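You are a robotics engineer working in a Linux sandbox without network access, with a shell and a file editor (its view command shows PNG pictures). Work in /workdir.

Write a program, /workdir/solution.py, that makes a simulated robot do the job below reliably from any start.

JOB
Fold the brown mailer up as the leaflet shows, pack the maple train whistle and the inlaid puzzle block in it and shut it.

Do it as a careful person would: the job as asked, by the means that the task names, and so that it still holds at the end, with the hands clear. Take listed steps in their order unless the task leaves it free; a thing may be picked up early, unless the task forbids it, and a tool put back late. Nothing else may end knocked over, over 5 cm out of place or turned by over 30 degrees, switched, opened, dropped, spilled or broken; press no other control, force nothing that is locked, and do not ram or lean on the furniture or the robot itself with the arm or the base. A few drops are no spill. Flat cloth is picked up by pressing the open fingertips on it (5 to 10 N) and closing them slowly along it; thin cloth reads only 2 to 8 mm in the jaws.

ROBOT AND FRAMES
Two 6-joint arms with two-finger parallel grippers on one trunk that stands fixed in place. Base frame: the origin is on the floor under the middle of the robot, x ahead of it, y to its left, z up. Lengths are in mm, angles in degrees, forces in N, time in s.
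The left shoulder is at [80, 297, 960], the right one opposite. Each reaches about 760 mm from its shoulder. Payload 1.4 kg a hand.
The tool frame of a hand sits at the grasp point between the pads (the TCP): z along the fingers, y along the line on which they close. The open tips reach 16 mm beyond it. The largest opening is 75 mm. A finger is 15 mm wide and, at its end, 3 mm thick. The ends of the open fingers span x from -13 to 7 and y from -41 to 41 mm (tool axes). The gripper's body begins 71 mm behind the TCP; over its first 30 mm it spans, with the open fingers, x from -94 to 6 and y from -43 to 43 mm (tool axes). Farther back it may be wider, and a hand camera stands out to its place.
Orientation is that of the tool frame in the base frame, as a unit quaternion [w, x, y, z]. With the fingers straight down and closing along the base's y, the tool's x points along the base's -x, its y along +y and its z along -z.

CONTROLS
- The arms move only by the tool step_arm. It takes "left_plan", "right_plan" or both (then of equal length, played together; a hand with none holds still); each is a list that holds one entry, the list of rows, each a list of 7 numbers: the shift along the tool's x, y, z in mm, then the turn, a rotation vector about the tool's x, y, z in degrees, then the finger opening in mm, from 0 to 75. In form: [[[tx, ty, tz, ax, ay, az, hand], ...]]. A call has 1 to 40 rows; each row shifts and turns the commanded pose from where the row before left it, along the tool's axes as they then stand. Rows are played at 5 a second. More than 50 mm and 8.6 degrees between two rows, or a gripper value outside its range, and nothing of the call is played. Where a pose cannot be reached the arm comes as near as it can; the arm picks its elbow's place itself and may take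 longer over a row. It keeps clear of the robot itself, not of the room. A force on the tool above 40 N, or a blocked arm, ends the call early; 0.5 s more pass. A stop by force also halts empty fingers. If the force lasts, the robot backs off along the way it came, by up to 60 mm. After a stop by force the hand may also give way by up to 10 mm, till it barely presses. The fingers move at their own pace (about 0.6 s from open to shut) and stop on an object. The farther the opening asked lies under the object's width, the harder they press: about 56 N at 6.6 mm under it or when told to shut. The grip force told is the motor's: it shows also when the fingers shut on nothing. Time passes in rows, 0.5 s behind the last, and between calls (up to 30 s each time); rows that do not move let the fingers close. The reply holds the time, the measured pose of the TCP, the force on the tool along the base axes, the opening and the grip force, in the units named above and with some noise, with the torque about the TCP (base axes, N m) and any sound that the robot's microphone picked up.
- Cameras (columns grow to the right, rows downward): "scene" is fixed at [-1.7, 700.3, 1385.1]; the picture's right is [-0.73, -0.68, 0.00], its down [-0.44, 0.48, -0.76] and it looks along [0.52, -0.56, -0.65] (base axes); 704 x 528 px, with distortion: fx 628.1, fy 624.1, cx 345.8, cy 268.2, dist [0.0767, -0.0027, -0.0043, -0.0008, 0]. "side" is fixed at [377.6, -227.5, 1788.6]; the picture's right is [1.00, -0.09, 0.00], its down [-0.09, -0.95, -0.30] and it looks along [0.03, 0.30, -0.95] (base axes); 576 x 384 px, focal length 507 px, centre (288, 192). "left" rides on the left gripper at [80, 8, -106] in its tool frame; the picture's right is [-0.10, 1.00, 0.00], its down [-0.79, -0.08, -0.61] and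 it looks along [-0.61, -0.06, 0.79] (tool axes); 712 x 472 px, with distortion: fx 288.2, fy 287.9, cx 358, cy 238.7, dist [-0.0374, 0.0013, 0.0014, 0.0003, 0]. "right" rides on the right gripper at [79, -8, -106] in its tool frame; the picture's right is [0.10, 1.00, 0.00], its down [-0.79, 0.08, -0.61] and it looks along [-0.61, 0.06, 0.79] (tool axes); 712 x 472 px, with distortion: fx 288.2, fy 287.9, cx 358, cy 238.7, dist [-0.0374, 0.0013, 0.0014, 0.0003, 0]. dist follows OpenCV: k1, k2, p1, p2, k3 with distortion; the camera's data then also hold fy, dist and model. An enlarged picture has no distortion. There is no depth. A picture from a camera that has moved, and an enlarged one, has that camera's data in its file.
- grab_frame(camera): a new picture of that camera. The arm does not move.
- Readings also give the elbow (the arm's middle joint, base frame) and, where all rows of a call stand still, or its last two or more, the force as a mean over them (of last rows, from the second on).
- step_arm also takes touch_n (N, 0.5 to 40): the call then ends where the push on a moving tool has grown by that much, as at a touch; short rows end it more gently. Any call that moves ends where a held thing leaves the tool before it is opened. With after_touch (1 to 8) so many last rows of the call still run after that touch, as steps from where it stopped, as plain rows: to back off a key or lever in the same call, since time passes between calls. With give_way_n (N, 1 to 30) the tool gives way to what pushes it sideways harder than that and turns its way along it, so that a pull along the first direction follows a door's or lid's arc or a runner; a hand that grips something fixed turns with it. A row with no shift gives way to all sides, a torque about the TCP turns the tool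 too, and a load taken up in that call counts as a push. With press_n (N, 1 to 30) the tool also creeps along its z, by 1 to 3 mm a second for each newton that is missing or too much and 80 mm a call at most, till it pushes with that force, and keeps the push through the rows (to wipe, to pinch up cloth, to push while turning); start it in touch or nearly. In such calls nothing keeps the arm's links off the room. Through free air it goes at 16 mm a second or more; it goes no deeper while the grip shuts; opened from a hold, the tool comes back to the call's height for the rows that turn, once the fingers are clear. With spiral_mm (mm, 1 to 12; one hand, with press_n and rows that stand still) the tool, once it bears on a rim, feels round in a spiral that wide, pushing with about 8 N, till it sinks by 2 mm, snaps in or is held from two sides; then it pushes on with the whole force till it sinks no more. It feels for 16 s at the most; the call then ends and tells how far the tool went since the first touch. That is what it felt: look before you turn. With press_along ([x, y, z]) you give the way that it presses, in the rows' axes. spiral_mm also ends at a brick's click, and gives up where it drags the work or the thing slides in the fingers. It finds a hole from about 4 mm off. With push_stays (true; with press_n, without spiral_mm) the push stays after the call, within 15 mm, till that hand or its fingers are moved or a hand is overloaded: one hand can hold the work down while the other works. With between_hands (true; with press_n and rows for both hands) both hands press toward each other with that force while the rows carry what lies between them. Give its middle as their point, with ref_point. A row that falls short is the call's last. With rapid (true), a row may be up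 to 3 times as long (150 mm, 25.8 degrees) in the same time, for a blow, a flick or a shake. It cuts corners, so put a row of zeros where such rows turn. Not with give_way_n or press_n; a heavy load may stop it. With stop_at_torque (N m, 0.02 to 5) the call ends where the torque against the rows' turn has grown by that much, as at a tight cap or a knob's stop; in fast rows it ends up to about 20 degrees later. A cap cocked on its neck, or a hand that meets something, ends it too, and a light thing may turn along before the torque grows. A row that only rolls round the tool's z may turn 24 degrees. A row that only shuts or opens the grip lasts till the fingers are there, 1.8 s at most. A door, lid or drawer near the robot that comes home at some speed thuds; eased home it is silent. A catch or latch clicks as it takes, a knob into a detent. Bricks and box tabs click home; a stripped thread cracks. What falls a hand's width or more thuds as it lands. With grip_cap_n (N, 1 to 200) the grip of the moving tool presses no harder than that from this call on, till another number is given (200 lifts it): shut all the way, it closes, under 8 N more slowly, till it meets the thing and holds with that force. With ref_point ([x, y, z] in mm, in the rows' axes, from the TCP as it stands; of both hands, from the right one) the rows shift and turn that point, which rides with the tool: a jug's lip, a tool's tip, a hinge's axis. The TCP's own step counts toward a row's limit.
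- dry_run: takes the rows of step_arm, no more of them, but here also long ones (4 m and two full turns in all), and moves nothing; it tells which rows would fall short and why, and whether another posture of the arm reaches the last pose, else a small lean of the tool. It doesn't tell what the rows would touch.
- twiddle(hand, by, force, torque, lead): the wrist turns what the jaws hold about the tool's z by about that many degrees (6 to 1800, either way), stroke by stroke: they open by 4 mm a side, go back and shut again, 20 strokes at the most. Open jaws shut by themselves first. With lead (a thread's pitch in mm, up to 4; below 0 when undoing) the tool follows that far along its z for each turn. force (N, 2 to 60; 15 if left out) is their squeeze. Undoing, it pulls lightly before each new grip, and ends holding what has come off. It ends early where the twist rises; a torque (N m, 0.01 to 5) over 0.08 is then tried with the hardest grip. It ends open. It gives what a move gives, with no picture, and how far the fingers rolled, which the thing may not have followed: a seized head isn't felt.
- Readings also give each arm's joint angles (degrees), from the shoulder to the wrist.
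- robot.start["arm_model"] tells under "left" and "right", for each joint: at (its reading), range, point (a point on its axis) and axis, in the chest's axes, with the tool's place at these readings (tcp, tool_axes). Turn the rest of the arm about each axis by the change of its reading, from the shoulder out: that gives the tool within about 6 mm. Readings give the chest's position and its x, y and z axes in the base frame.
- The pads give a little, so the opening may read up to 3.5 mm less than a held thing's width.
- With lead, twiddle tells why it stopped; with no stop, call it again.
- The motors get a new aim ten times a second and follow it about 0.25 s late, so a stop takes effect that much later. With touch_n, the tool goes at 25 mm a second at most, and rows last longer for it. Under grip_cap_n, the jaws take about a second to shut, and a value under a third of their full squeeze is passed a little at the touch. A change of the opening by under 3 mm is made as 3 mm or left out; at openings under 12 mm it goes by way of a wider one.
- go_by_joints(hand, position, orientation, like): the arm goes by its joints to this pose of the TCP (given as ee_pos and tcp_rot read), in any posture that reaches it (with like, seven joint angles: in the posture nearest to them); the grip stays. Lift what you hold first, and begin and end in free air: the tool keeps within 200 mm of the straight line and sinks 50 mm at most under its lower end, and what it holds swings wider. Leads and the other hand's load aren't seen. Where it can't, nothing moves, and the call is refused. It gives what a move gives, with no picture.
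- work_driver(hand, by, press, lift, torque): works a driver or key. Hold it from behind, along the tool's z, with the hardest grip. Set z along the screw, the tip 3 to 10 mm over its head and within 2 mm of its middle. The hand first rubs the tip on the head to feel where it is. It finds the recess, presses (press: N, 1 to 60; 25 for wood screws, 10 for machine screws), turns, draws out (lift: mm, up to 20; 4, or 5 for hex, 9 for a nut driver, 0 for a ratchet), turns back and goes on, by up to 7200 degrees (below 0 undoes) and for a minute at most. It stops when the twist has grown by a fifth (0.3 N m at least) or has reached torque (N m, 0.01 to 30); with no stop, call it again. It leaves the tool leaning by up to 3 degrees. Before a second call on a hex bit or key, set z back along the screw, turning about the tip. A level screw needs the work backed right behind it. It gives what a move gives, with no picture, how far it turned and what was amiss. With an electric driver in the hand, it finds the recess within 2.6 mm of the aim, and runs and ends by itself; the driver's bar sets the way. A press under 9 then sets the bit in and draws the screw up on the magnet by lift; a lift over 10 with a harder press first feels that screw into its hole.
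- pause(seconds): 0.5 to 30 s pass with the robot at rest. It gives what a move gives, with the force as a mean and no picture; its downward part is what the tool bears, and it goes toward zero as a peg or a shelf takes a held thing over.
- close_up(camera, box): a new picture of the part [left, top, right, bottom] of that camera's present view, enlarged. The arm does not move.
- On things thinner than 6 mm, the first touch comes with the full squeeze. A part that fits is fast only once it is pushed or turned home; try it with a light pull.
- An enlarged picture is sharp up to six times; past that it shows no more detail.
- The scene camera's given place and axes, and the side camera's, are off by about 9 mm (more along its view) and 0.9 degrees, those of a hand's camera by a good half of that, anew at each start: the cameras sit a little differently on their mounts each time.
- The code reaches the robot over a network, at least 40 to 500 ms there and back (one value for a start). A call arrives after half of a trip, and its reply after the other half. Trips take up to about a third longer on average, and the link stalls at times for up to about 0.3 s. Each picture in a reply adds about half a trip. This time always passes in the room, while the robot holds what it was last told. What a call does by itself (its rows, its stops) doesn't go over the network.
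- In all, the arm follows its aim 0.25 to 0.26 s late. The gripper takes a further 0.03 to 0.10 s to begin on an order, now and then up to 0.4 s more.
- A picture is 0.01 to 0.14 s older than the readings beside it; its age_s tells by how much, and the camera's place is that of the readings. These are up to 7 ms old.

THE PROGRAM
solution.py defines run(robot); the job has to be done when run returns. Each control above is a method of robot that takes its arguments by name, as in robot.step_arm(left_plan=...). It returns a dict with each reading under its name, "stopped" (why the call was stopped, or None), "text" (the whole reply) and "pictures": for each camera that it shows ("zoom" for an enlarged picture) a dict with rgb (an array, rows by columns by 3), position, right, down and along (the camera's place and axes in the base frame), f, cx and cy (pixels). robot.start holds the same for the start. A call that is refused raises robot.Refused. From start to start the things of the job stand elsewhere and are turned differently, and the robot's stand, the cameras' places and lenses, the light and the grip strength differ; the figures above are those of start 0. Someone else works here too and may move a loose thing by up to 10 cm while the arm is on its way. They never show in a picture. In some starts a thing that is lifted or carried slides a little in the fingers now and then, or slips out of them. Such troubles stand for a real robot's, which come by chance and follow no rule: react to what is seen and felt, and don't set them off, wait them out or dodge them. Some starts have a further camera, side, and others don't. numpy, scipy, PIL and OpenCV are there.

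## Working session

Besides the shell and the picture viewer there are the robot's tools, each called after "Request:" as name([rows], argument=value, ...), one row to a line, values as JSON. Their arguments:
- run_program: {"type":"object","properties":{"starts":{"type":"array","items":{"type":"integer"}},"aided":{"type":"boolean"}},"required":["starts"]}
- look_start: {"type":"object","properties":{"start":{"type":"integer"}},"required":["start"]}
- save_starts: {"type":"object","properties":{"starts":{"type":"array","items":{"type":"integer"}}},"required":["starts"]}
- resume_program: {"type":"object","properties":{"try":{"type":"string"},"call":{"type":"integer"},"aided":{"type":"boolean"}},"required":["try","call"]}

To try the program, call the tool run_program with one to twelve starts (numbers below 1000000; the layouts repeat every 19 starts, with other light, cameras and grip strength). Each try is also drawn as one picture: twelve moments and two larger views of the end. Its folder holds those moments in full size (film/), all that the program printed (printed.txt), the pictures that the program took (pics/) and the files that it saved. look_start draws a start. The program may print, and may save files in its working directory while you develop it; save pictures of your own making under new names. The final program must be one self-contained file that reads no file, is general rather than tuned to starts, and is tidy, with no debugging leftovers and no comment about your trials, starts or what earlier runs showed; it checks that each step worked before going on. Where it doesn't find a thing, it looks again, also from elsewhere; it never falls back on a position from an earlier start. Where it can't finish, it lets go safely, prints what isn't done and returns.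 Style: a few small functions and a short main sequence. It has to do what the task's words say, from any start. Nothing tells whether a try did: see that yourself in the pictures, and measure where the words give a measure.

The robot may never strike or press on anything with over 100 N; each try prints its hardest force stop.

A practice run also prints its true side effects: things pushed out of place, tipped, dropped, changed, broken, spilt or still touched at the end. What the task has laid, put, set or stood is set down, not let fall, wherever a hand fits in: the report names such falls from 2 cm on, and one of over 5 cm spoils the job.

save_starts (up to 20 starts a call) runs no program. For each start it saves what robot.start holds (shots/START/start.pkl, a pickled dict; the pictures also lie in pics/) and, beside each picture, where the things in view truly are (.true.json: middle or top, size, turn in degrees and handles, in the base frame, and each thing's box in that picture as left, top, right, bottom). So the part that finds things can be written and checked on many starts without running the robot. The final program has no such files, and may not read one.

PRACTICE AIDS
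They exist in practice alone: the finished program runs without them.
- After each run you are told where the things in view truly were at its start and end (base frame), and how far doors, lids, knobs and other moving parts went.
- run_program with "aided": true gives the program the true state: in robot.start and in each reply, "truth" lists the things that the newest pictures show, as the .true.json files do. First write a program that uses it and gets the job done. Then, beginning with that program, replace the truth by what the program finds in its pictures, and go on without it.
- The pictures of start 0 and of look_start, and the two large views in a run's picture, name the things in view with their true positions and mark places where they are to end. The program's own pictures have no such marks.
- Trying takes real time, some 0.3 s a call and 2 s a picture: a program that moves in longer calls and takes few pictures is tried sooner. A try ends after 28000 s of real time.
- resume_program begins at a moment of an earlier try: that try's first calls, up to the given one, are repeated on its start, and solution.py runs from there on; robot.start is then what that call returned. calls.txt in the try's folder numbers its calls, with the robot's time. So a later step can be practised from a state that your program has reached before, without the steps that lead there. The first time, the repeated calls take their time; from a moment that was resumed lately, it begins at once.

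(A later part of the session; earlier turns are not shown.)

```bash
cd /workdir; ls; ls dev src runs | head -100
```

```text
dev
my
pics
runs
shots
solution.py
src
start0
dev:
__pycache__
build.py
core.py
dry.py
geo.py
grid.py
harness.py
last.sh
layouts.py
lib.py
model.py
mont.py
t1.py
t2.py
t3.py
t4.py
t5.py
t6.py
t7.py
top.py
vis0.py

runs:
002_start0
003_start0
004_start1
005_start0
006_start0
007_start11
008_start11
009_start11
010_start11
011_start11
012_start11
013_start16
014_start15
015_start15
016_start15
017_start1
017_start14
017_start15
017_start9
018_start15
019_start1
019_start14
019_start9
020_start9
021_start9
022_start9
023_start9
024_start9
025_start9
026_start9
027_start9
028_start9
029_start9

src:
a_geometry.py
b_arm.py
c_mailer.py
d_vision.py
e_rig.py
f_moves.py
```

```bash
cd /workdir; cat src/a_geometry.py src/b_arm.py src/c_mailer.py
```

```text
"""Fold a roll-end mailer (FEFCO 0427), pack a whistle and a puzzle block in it and shut it.

Lengths are in mm, angles in degrees, forces in N; a pose is a 4 x 4 matrix. The mailer's own frame
lies on the table under the middle of its floor, x toward the lid and y to the left.
"""
from dataclasses import dataclass, replace

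import cv2
import numpy as np
from scipy.ndimage import gaussian_filter1d, map_coordinates
from scipy.spatial.transform import Rotation

X, Y, Z = np.eye(3)
TABLE = 740.0


class Unfinished(Exception):
    """A step that could not be made to work."""


# ---------------------------------------------------------------- geometry

def vec(*values):
    return np.array(values, float)


def unit(v):
    return v / np.linalg.norm(v, axis=-1, keepdims=True)


def turn(axis, angle):
    return Rotation.from_rotvec(np.asarray(axis, float) * angle, degrees=True).as_matrix()


def pose(position=(0, 0, 0), rotation=np.eye(3)):
    matrix = np.eye(4)
    matrix[:3, :3], matrix[:3, 3] = rotation, position
    return matrix


def inverse(matrix):
    return pose(-matrix[:3, :3].T @ matrix[:3, 3], matrix[:3, :3].T)


def apply(matrix, points):
    return np.asarray(points, float) @ matrix[:3, :3].T + matrix[:3, 3]


def from_twist(twist):
    return pose(twist[:3], turn(twist[3:], 1))


def to_twist(matrix):
    return np.r_[matrix[:3, 3], Rotation.from_matrix(matrix[:3, :3]).as_rotvec(degrees=True)]


def axes_from(z, x):
    y = unit(np.cross(z, x))
    return np.column_stack([np.cross(y, unit(z)), y, unit(z)])


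def aim(heading, pitch, roll=0):
    """Tool axes with the fingers toward a heading, pitched below level; unrolled, they close sideways."""
    return turn(Z, heading) @ turn(Y, pitch - 90) @ np.diag([-1.0, 1, -1]) @ turn(Z, roll)


def cos_sin(angle):
    return np.cos(np.radians(angle)), np.sin(np.radians(angle))


def wrapped(angle, period=360):
    return (angle + period / 2) % period - period / 2
# ---------------------------------------------------------------- arm kinematics

LEFT, RIGHT = 1, -1
HAND = {LEFT: "left", RIGHT: "right"}
UPPER_ARM, FOREARM, ELBOW_BEND, WRIST_LINK = 264.0, 252.2, 13.77, 74.0
WRIST = vec(-44, 0, -166.3)                      # the wrist's centre in the tool frame
JOINT_LOW, JOINT_HIGH = vec(-147, -87, 22, -87, 3, -117), vec(172, 117, 174, 87, 177, 117)
STIFFNESS = vec(80, 80, 80, 12, 12, 12)          # N m / rad
FRICTION_LAG = vec(0.17, 0.58, 0.2, 0.15, 0.3, 0.3)
SAG = vec(0, 0.14, 0, 0.3, 0.7, 0.5) / 100       # hidden bend for each mm of the gripper's lever
FINGERTIP = vec(5, 0, 15.5)


def shoulder(side):
    return vec(60, 300 * side, 960)


def linkage(side, joints):
    """A point on each joint's axis, these axes, and the tool's pose."""
    forward = vec(*cos_sin(-side * joints[0]), 0)
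    across = np.cross(Z, forward)

    def along(lean):
        return np.dot(cos_sin(lean), (Z, forward))

    upper, fore, hand = np.cumsum(joints[1:4])
    root = shoulder(side) + 20 * forward
    elbow = root + UPPER_ARM * along(upper)
    bend = elbow + FOREARM * along(fore - ELBOW_BEND)
    wrist = bend + WRIST_LINK * along(hand)
    fingers = np.dot(cos_sin(side * (joints[4] - 90)), (along(hand), across))
    tool = axes_from(fingers, along(hand + 90)) @ turn(Z, -side * joints[5])
    points = np.array([shoulder(side), root, elbow, bend, wrist, wrist])
    axes = np.array([-side * Z, across, across, across, side * along(hand - 90), -side * fingers])
    return points, axes, pose(wrist - tool @ WRIST, tool)


def solve_joints(side, tool):
    """Joint angles for a tool pose; out of reach, the elbow's angle comes out below its limit."""
    wrist = apply(tool, WRIST) - shoulder(side)
    heading = np.degrees(np.arctan2(wrist[1], wrist[0]))
    forward, fingers = vec(*cos_sin(heading), 0), tool[:3, 2]
    hand = (np.degrees(np.arctan2(fingers @ forward, fingers[2])) + 45) % 360 - 45
    rise, run = cos_sin(hand)
    out, up = wrist @ forward - 20 - WRIST_LINK * run, wrist[2] - WRIST_LINK * rise
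    stretch = (out ** 2 + up ** 2 - UPPER_ARM ** 2 - FOREARM ** 2) / (2 * UPPER_ARM * FOREARM)
    elbow = np.arccos(np.clip(stretch, -1, 1))
    upper = np.degrees(np.arctan2(out, up) - np.arctan2(FOREARM * np.sin(elbow), UPPER_ARM + FOREARM * np.cos(elbow)))
    elbow = np.degrees(elbow) + ELBOW_BEND
    yaw = np.degrees(np.arcsin(np.clip(fingers @ np.cross(Z, forward), -1, 1)))
    unrolled = forward * rise - Z * run
    roll = np.degrees(np.arctan2(np.cross(unrolled, tool[:3, 0]) @ fingers, unrolled @ tool[:3, 0]))
    return vec(-side * heading, upper, elbow, hand - upper - elbow, 90 + side * yaw, -side * roll)


def joint_torques(side, joints, force, point):
    """Torques (N mm) with which the joints exert a force at a point given in the tool frame."""
    points, axes, tool = linkage(side, joints)
    return np.cross(axes, apply(tool, point) - points) @ force


def sag(side, joints):
    return SAG * joint_torques(side, joints, -Z, (-40, 0, -100))


def true_pose(side, joints, errors):
    """Where the tool is at these readings; errors are six joint offsets and a shift."""
    return pose(errors[6:9]) @ linkage(side, joints + errors[:6] + sag(side, joints))[2]


def readings_for(side, tool, errors):
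    joints = solve_joints(side, pose(-errors[6:9]) @ tool) - errors[:6]
    return joints - sag(side, joints)


def joint_margin(joints):
    return min((joints - JOINT_LOW).min(), (JOINT_HIGH - joints).min())
# ---------------------------------------------------------------- the mailer's shape

BOARD = 3.0


@dataclass
class Panel:
    parent: str
    hinge: np.ndarray      # a point on the crease, in the flat blank
    axis: np.ndarray
    corners: np.ndarray    # convex outline in the flat blank, counter-clockwise


def make_panels():
    def panel(parent, hinge, axis, corners):
        hull = cv2.convexHull(np.float32(corners))[:, 0]
        return Panel(parent, vec(*hinge, BOARD / 2), axis, hull.astype(float))

    def mirrored(corners, sx, sy):
        return [(sx * x, sy * y) for x, y in corners]

    def wide(corners):
        return corners + mirrored(corners, 1, -1)

    def long(corners, side):
        return mirrored(corners, 1, side) + mirrored(corners, -1, side)

    ear = [(62, 95), (116, 95), (114, 125.5), (100, 150.3), (66, 150.3), (62, 147)]
    wing = [(121.5, 88), (227, 88), (209.5, 137.5), (170.5, 137.5), (154, 129.5), (141, 121), (132, 113),
            (126, 105), (122.3, 96)]
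    panels = {
        "floor": panel("", (0, 0), X, wide([(59, 98.2), (-59, 98.2)])),
        "front": panel("floor", (-59, 0), Y, wide([(-59, 95.7), (-118.3, 95.7)])),
        "back": panel("floor", (59, 0), -Y, wide([(59, 95.7), (118.5, 95.7)])),
        "lid": panel("back", (118.3, 0), -Y, wide([(118.5, 88), (233.7, 88)])),
        "tuck": panel("lid", (233.7, 0), -Y, wide([(233.7, 82.7), (264, 82.7), (276, 80), (284, 71), (286.5, 60)])),
    }
    for side, name in HAND.items():
        for part, parent, crease, corners in (
                ("outer", "floor", 98.2, long([(60.6, 98.2), (60.6, 157.5)], side)),
                ("rim", f"{name} outer", 157.3, long([(56.6, 157.5), (56.6, 164)], side)),
                ("inner", f"{name} rim", 164, long([(56.3, 164), (53.6, 222)], side)),
                ("front ear", "front", 95, mirrored(ear, -1, side)),
                ("back ear", "back", 95, mirrored(ear, 1, side)),
                ("wing", "lid", 87.7, mirrored(wing, 1, side))):
            panels[f"{name} {part}"] = panel(parent, (0, side * crease), side * X, corners)
    return panels


PANELS = make_panels()
HINGES = list(PANELS)[1:]


def panel_poses(place, angles):
    """For each panel, the pose that takes it from the flat blank to where it now is."""
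    poses = {"floor": place}
    for name in HINGES:
        panel = PANELS[name]
        fold = turn(panel.axis, angles[name])
        poses[name] = poses[panel.parent] @ pose(panel.hinge - fold @ panel.hinge, fold)
    return poses


def carried_by(name):
    """The hinges between a panel and the floor."""
    return [] if name == "floor" else [name] + carried_by(PANELS[name].parent)


def edge_normals(corners):
    edges = np.roll(corners, -1, 0) - corners
    return unit(np.column_stack([edges[:, 1], -edges[:, 0]]))


def outside_by(name, points):
    """How far points of the flat blank's plane lie outside a panel (below zero: inside)."""
    corners = PANELS[name].corners
    normals = edge_normals(corners)
    return (points[..., :2] @ normals.T - (corners * normals).sum(1)).max(-1)


def outline_samples(spacing=4.0):
    """Points along all panels' borders: (panel, point, outward normal, the crease it lies on or '')."""
    samples = []
    for name, panel in PANELS.items():
        for start, end, normal in zip(panel.corners, np.roll(panel.corners, -1, 0), edge_normals(panel.corners)):
            count = max(1, int(np.linalg.norm(end - start) / spacing))
            for point in start + np.outer((np.arange(count) + 0.5) / count, end - start):
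                joined = [other for other in PANELS if outside_by(other, point + normal) < 0.3 and other != name]
                crease = max(joined + [name], key=list(PANELS).index) if joined else ""
                if name.endswith("inner") and abs(point[1]) > 221 and 19 < abs(point[0]) < 43:
                    point = point + 3 * normal
                if not (name == "front" and point[0] < -118 and abs(point[1]) < 12):
                    samples.append((name, (*point, 0), (*normal, 0), crease))
    for x in np.r_[-41:-20:spacing, 21:42:spacing]:
        for y, inward in ((89.7, 1), (94.6, -1), (-89.7, -1), (-94.6, 1)):
            samples.append(("floor", (x, y, 0), (0, inward, 0), ""))
    return [np.array(column) for column in zip(*samples)]


SAMPLE_PANEL, SAMPLE_POINT, SAMPLE_NORMAL, SAMPLE_CREASE = outline_samples()
```

```bash
cd /workdir; cat src/d_vision.py src/e_rig.py src/f_moves.py
```

```text
# ---------------------------------------------------------------- pictures

class Picture:
    """A camera's picture, with the arm's readings if the camera rides on a hand."""

    def __init__(self, camera, data, arm=None):
        self.camera, self.data, self.side = camera, data, arm and arm.side
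        self.nominal = pose(data["position"], axes_from(vec(*data["along"]), vec(*data["right"])))
        if arm:
            self.joints, self.mount = arm.joints, inverse(arm.reading) @ self.nominal
        self.rgb = cv2.GaussianBlur(data["rgb"].astype(np.float32), (0, 0), 0.6)
        red, green, blue = self.rgb.transpose(2, 0, 1)
        self.tan = red - blue + 0.15 * green
        dark = (self.rgb.max(2) < 95) & (red - blue < 0.22 * red + 6)
        solid = cv2.morphologyEx(np.uint8(dark), cv2.MORPH_OPEN, np.ones((9, 9)))
        self.blocked = cv2.dilate(solid, np.ones((9, 9)))

    def place(self, errors):
        if self.side:
            return true_pose(self.side, self.joints, errors) @ self.mount @ from_twist(errors[9:])
        return self.nominal @ from_twist(errors)

    def pixels(self, local):
        """Pixels of points given in the camera's frame."""
        depth = np.maximum(local[..., 2], 1e-3)
        x, y = local[..., 0] / depth, local[..., 1] / depth
        k1, k2, p1, p2, k3 = self.data.get("dist", np.zeros(5))
        r2 = np.minimum(x * x + y * y, 4)
        gain = 1 + r2 * (k1 + r2 * (k2 + r2 * k3))
        x, y = x * gain + 2 * p1 * x * y + p2 * (r2 + 2 * x * x), y * gain + p1 * (r2 + 2 * y * y) + 2 * p2 * x * y
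        return np.stack([self.data["cx"] + self.data["f"] * x,
                         self.data["cy"] + self.data.get("fy", self.data["f"]) * y], -1)

    def holds(self, pixels, border=4):
        return ((pixels > border) & (pixels < vec(*self.tan.shape[::-1]) - 1 - border)).all(-1)


def sample(image, pixels, order=1):
    return map_coordinates(image, [pixels[..., 1], pixels[..., 0]], order=order, mode="nearest")


@dataclass
class Outline:
    """The border points of the mailer that a camera should see."""
    index: np.ndarray
    points: np.ndarray
    pixels: np.ndarray
    normals: np.ndarray


def visible_outline(picture, camera, poses, angles):
    eye = camera[:3, 3]
    points, outward = np.zeros((2, len(SAMPLE_PANEL), 3))
    along, seen = np.zeros_like(points), np.zeros(len(points), bool)
    folded = np.isin(SAMPLE_CREASE, [name for name in HINGES if angles[name] > 40])
    for name, panel in poses.items():
        mine = SAMPLE_PANEL == name
        local = apply(inverse(panel), eye)
        inner_face = local[2] > BOARD / 2
        points[mine] = apply(panel, SAMPLE_POINT[mine] + Z * BOARD * inner_face)
        outward[mine] = SAMPLE_NORMAL[mine] @ panel[:3, :3].T
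        along[mine] = np.cross(panel[:3, 2], outward[mine])
        facing = abs(unit(local - SAMPLE_POINT[mine])[:, 2]) > 0.12
        seen[mine] = facing & ((SAMPLE_CREASE[mine] == "") | (folded[mine] & ~inner_face))
    for name, panel in poses.items():
        local, start = apply(inverse(panel), eye), apply(inverse(panel), points)
        share = (BOARD / 2 - start[:, 2]) / (local[2] - start[:, 2] + 1e-9)
        hit = start + share[:, None] * (local - start)
        seen &= (SAMPLE_PANEL == name) | (share < 0) | (share > 1) | (outside_by(name, hit) > 0.5)
    back = inverse(camera)
    pixels = picture.pixels(apply(back, points))
    seen &= picture.holds(pixels) & (apply(back, points)[:, 2] > 30)
    index = np.flatnonzero(seen)
    index = index[sample(picture.blocked, pixels[index], 0) == 0]
    points, pixels = points[index], pixels[index]
    tangents = picture.pixels(apply(back, points + along[index])) - pixels
    normals = unit(tangents[:, ::-1] * (1, -1))
    normals *= np.sign(((picture.pixels(apply(back, points + outward[index])) - pixels) * normals).sum(1))[:, None]
    return Outline(index, points, pixels, normals)


def edge_offsets(picture, outline, reach):
    """For each outline point, how far along its normal the board's face ends, and whether it clearly does."""
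    steps = np.arange(-reach - 3, reach + 3.1, 0.5)
    line = outline.pixels[:, None] + steps[:, None] * outline.normals[:, None]
    profile = sample(picture.tan, line)
    drop = -2 * gaussian_filter1d(profile, 1.5 if reach < 10 else 3, axis=1, order=1)
    drop = np.maximum(drop, -0.5 * drop * (reach < 10))
    drop *= (sample(picture.blocked, line, 0) == 0) & picture.holds(line, 1) & (abs(steps) <= reach)
    best = np.clip((drop * np.exp(-0.5 * (steps / reach) ** 2)).argmax(1), 1, len(steps) - 2)
    before, peak, after = (drop[np.arange(len(best)), best + k] for k in (-1, 0, 1))
    offsets = steps[best] + 0.25 * np.clip((before - after) / (before - 2 * peak + after - 1e-9), -1, 1)
    return offsets, peak > 4


# ---------------------------------------------------------------- what is known from the pictures

ARM_DOUBT = vec(0.5, 0.8, 0.8, 3, 1.3, 2.5, 15, 8, 5, 3.5, 3.5, 5, 0.4, 0.4, 0.4)
FIXED_CAMERA_DOUBT = vec(6, 6, 12, 0.6, 0.6, 0.6)
SHAKE = vec(0.8, 0.8, 0.8, 0.15, 0.15, 0.15)     # what the arm's model leaves unexplained in one picture


class Belief:
    """A Gaussian estimate of the arms' and cameras' errors, the mailer's place and its crease angles."""

    def __init__(self):
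        doubts = {"left": ARM_DOUBT, "right": ARM_DOUBT, "scene": FIXED_CAMERA_DOUBT, "side": FIXED_CAMERA_DOUBT,
                  "shake": SHAKE, "place": vec(15, 15, 2), **{name: vec(0.05) for name in HINGES}}
        ends = np.cumsum([len(doubt) for doubt in doubts.values()])
        self.slots = {name: np.arange(end - len(doubts[name]), end) for name, end in zip(doubts, ends)}
        self.mean = np.zeros(ends[-1])
        self.covariance = np.diag(np.concatenate(list(doubts.values())) ** 2)

    def __getitem__(self, name):
        values = self.mean[self.slots[name]]
        return values if len(values) > 1 else values[0]

    def doubt(self, name):
        return np.sqrt(np.diag(self.covariance)[self.slots[name]])

    def reset(self, name, value, doubt):
        slots = self.slots[name]
        self.mean[slots] = value
        self.covariance[slots, :] = self.covariance[:, slots] = 0
        self.covariance[slots, slots] = np.square(doubt)

    def loosen(self, name, doubt):
        self.covariance[self.slots[name], self.slots[name]] += np.square(doubt)

    @property
    def place(self):
        x, y, heading = self["place"]
        return pose((x, y, TABLE), turn(Z, heading))

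    @property
    def angles(self):
        return {name: self[name] for name in HINGES}

    def camera(self, picture):
        return picture.place(self[picture.camera]) @ from_twist(self["shake"])

    def outline(self, picture):
        return visible_outline(picture, self.camera(picture), panel_poses(self.place, self.angles), self.angles)

    def slopes(self, picture, outline):
        """How far each outline point moves along its normal for a unit change of each unknown."""
        camera, errors = self.camera(picture), self[picture.camera]
        local = apply(inverse(camera), outline.points)
        by_local = np.stack([((picture.pixels(local + 0.01 * axis) - outline.pixels) * outline.normals).sum(1) / 0.01
                             for axis in (X, Y, Z)], 1)
        by_world = by_local @ camera[:3, :3].T

        def by_turning(axis, centre):
            return np.radians((np.cross(axis, outline.points - centre) * by_world).sum(1))

        slopes = np.zeros((len(local), len(self.mean)))
        by_camera = -np.hstack([by_local, np.radians(np.cross(local, by_local))])
        back = inverse(picture.place(errors))
        twists = [to_twist(back @ picture.place(errors + 0.01 * change)) / 0.01 for change in np.eye(len(errors))]
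        slopes[:, self.slots[picture.camera]] = by_camera @ np.transpose(twists)
        slopes[:, self.slots["shake"]] = by_camera
        slopes[:, self.slots["place"]] = np.column_stack([by_world[:, :2], by_turning(Z, self.place[:3, 3])])
        for name, panel in panel_poses(self.place, self.angles).items():
            if name != "floor":
                moved = np.isin(SAMPLE_PANEL[outline.index], [other for other in PANELS if name in carried_by(other)])
                slopes[:, self.slots[name][0]] = moved * by_turning(panel[:3, :3] @ PANELS[name].axis,
                                                                    apply(panel, PANELS[name].hinge))
        return slopes

    def refine(self, picture):
        """Fit the outline to a picture's edges; gives the outline and which of its points found their edge."""
        self.reset("shake", 0, SHAKE)
        prior, information = self.mean.copy(), np.linalg.inv(self.covariance)
        for reach in (40, 26, 16, 10, 6, 4, 3, 3):
            outline = self.outline(picture)
            slopes = self.slopes(picture, outline)
            offsets, clear = edge_offsets(picture, outline, reach)
            spread = np.sqrt((slopes @ self.covariance * slopes).sum(1))
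            if len(spread) and reach > 3 * np.percentile(spread, 95) + 6:
                continue
            change = np.zeros_like(prior)
            for scale in np.maximum(0.5, reach / vec(3, 3, 4, 6, 8, 8)):
                misses = offsets - slopes @ change
                weights = clear / (1 + (misses / scale) ** 2) ** 2 / (3 * scale) ** 2
                total = information + slopes.T @ (slopes * weights[:, None])
                change = np.linalg.solve(total, slopes.T @ (weights * offsets) + information @ (prior - self.mean))
            self.mean += change
        self.covariance = np.linalg.inv(total)
        return outline, clear & (abs(misses) < 1.2)
# ---------------------------------------------------------------- moving the arms

@dataclass
class Way:
    """A waypoint: the tool's true pose, the opening, and a force for the fingertips to exert there."""
    tool: np.ndarray
    opening: float
    push: tuple = (0, 0, 0)

    def shifted(self, shift):
        return replace(self, tool=pose(shift) @ self.tool, push=(0, 0, 0))

    def within(self, frame):
        """This waypoint, given in a frame, in the base frame."""
        return Way(frame @ self.tool, self.opening, frame[:3, :3] @ vec(*self.push))

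    def toward(self, other, share):
        twist = to_twist(inverse(self.tool) @ other.tool)
        tool = self.tool @ from_twist(share * twist)
        tip = (1 - share) * apply(self.tool, FINGERTIP) + share * apply(other.tool, FINGERTIP)
        tool[:3, 3] += tip - apply(tool, FINGERTIP)
        return Way(tool, (1 - share) * self.opening + share * other.opening,
                   (1 - share) * vec(*self.push) + share * vec(*other.push))


def steps_between(start, end, pace, turn_pace):
    twist = to_twist(inverse(start) @ end)
    return int(np.ceil(max(np.linalg.norm(twist[:3]) / pace, np.linalg.norm(twist[3:]) / turn_pace, 1e-3)))


class Arm:
    """One arm: its last readings, the waypoint it is bound for and the command that takes it there."""

    def __init__(self, side, belief, reply):
        self.side, self.name, self.belief = side, HAND[side], belief
        self.read(reply)
        self.opening = min(self.width, 75.0)
        self.trim = np.zeros(6)
        self.restart()

    def read(self, reply):
        w, x, y, z = reply[f"{self.name}_tcp_rot"]
        self.reading = pose(reply[f"{self.name}_ee_pos"], Rotation.from_quat([x, y, z, w]).as_matrix())
        self.joints = solve_joints(self.side, self.reading)
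        self.width = reply[f"{self.name}_gripper_width"]
        self.force = vec(*reply.get(f"{self.name}_mean force", reply[f"{self.name}_contact_force"]))

    def restart(self):
        """Take the present readings for the command, as the robot does after a stop."""
        self.command, self.goal, self.push = self.joints, self.joints, (0, 0, 0)
        self.heading = np.zeros(6)

    def tool_at(self, joints):
        return true_pose(self.side, joints, self.belief[self.name])

    def joints_for(self, tool):
        return readings_for(self.side, tool, self.belief[self.name])

    @property
    def tool(self):
        return self.tool_at(self.joints)

    @property
    def way(self):
        return Way(self.tool_at(self.goal), self.opening, self.push)

    def command_for(self, way):
        """Joint command for the next waypoint, ahead of it by the friction's lag and the springs' give."""
        joints = np.clip(self.joints_for(way.tool), JOINT_LOW, JOINT_HIGH)
        self.heading = np.clip(self.heading + (joints - self.goal) / 0.25, -1, 1)
        self.goal, self.push, self.opening = joints, way.push, way.opening
        give = np.degrees(joint_torques(self.side, joints, vec(*way.push), FINGERTIP) / 1000 / STIFFNESS)
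        return np.clip(joints + give + FRICTION_LAG * self.heading + self.trim, JOINT_LOW, JOINT_HIGH)

    def swing_to(self, way, start):
        """Waypoints that lead from one way to another by turning all joints evenly."""
        first, last = (np.clip(self.joints_for(end.tool), JOINT_LOW, JOINT_HIGH) for end in (start, way))
        count = 1 + int(abs(last - first).max() / 15)
        return [Way(self.tool_at(joints), way.opening) for joints in np.linspace(first, last, count + 1)[1:]]


class Rig:
    """The robot: both arms, the cameras and what has been learnt from them."""

    def __init__(self, robot):
        self.robot, self.belief = robot, Belief()
        self.arms = {side: Arm(side, self.belief, robot.start) for side in HAND}
        self.left, self.right = self.arms[LEFT], self.arms[RIGHT]
        self.heard = ""

    def call(self, control, **arguments):
        reply = getattr(self.robot, control)(**arguments)
        if "left_ee_pos" in reply:
            self.heard += reply["text"]
            for arm in self.arms.values():
                arm.read(reply)
        return reply

    def picture(self, camera):
        data = self.call("grab_frame", camera=camera)["pictures"][camera]
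        return Picture(camera, data, {arm.name: arm for arm in self.arms.values()}.get(camera))

    def look(self, camera):
        return self.belief.refine(self.picture(camera))

    def move(self, paths, pace=35, rest=1, **options):
        """Play the waypoints of one or both arms together, at so many mm a row."""
        rows = {arm: [] for arm in paths}
        for leg in range(max(map(len, paths.values()))):
            spans = {arm: (arm.way, path[min(leg, len(path) - 1)]) for arm, path in paths.items()}
            count = max(steps_between(start.tool, end.tool, pace, min(7, pace / 2)) for start, end in spans.values())
            for step in range(1, count + 1):
                self.add_rows(rows, {arm: start.toward(end, step / count) for arm, (start, end) in spans.items()})
        for arm in rows:
            rows[arm] += [[0.0] * 6 + [float(arm.opening)]] * rest
        for first in range(0, max(map(len, rows.values())), 40):
            plans = {f"{arm.name}_plan": [rows[arm][first:first + 40]] for arm in rows}
            reply = self.call("step_arm", **plans, **options)
            if reply["stopped"] or "out of reach" in reply["text"]:
                for arm in rows:
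                    arm.restart()
                return False
        return True

    @staticmethod
    def add_rows(rows, ways):
        spans = {arm: (arm.command, arm.command_for(way)) for arm, way in ways.items()}
        count = max(steps_between(linkage(arm.side, start)[2], linkage(arm.side, end)[2], 45, 8)
                    for arm, (start, end) in spans.items())
        for arm, (start, end) in spans.items():
            tools = [linkage(arm.side, joints)[2] for joints in np.linspace(start, end, count + 1)]
            rows[arm] += [[*to_twist(inverse(before) @ after).tolist(), float(arm.opening)]
                          for before, after in zip(tools, tools[1:])]
            arm.command = end

    def settle(self, *arms, within=1.2):
        """In free air, correct the commands until the fingertips read where they are bound."""
        for _ in range(4):
            off = [arm for arm in arms
                   if np.linalg.norm(apply(arm.tool, FINGERTIP) - apply(arm.way.tool, FINGERTIP)) > within]
            if not off:
                return
            for arm in off:
                arm.trim = np.clip(arm.trim + 0.8 * (arm.goal - arm.joints), -3, 3)
            self.move({arm: [arm.way] for arm in off})
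# ---------------------------------------------------------------- getting about and looking

PARKED = vec(-45, -15, 110, 70, 90, 0)
HAND_CAMERA, GAZE = vec(80, 0, -106), unit(vec(-0.25, 0, 1))


def touch(point, rotation, opening=0, finger=0, push=(0, 0, 0)):
    """The waypoint that has a fingertip (finger 1 or -1 along the tool's y) or the spot between them at a point."""
    tip = FINGERTIP + finger * (opening / 2 + 1) * Y
    return Way(pose(vec(*point) - rotation @ tip, rotation), opening, tuple(push))


def viewpoint(target, distance, rotation):
    return Way(pose(target - rotation @ (HAND_CAMERA + distance * GAZE), rotation), 75)


def reachable(arm, way):
    """Whether the joints can take a waypoint with the gripper clear of the robot's platform."""
    body = apply(way.tool, [(8, 0, 16), (100, 0, -120), (-44, 0, -190)] +
                 [(x, y, -80) for x in (-94, 6) for y in (-64, 64)])
    return joint_margin(arm.joints_for(way.tool)) > 2 and ((body[:, 0] > 170) | (body[:, 2] > 885)).all()


def raised(way, height):
    return way.shifted(Z * max(0, TABLE + height - apply(way.tool, FINGERTIP)[2]))


def travel(rig, arm, way, height):
    """Take a hand up to a height, across and down to a waypoint."""
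    above = raised(way, height)
    rig.move({arm: [raised(arm.way, height), *arm.swing_to(above, raised(arm.way, height)), way]}, pace=45, rest=2)


def park(rig, arm, height):
    travel(rig, arm, Way(arm.tool_at(PARKED), arm.opening), height)


def calibrate(rig, arm):
    """Learn an arm's errors from pictures of the flat blank, taken in varied postures."""
    target = apply(rig.belief.place, (20, 50 * arm.side, 0))
    bearing = np.degrees(np.arctan2(*(target - shoulder(arm.side))[1::-1]))
    for swerve, pitch, roll, distance in ((0, 85, 0, 300), (-40, 70, -75, 240), (50, 60, -50, 230),
                                          (0, 60, 0, 220), (-50, 60, 50, 230), (40, 70, 75, 240)):
        ways = [viewpoint(target, distance + farther, aim(bearing + swerve * share, pitch, roll))
                for share in (1, 0.6, 0.3, 0) for farther in (0, 40, 80)]
        ways = [way for way in ways if reachable(arm, way)]
        if ways:
            travel(rig, arm, ways[0], 110)
            rig.look(arm.name)
```

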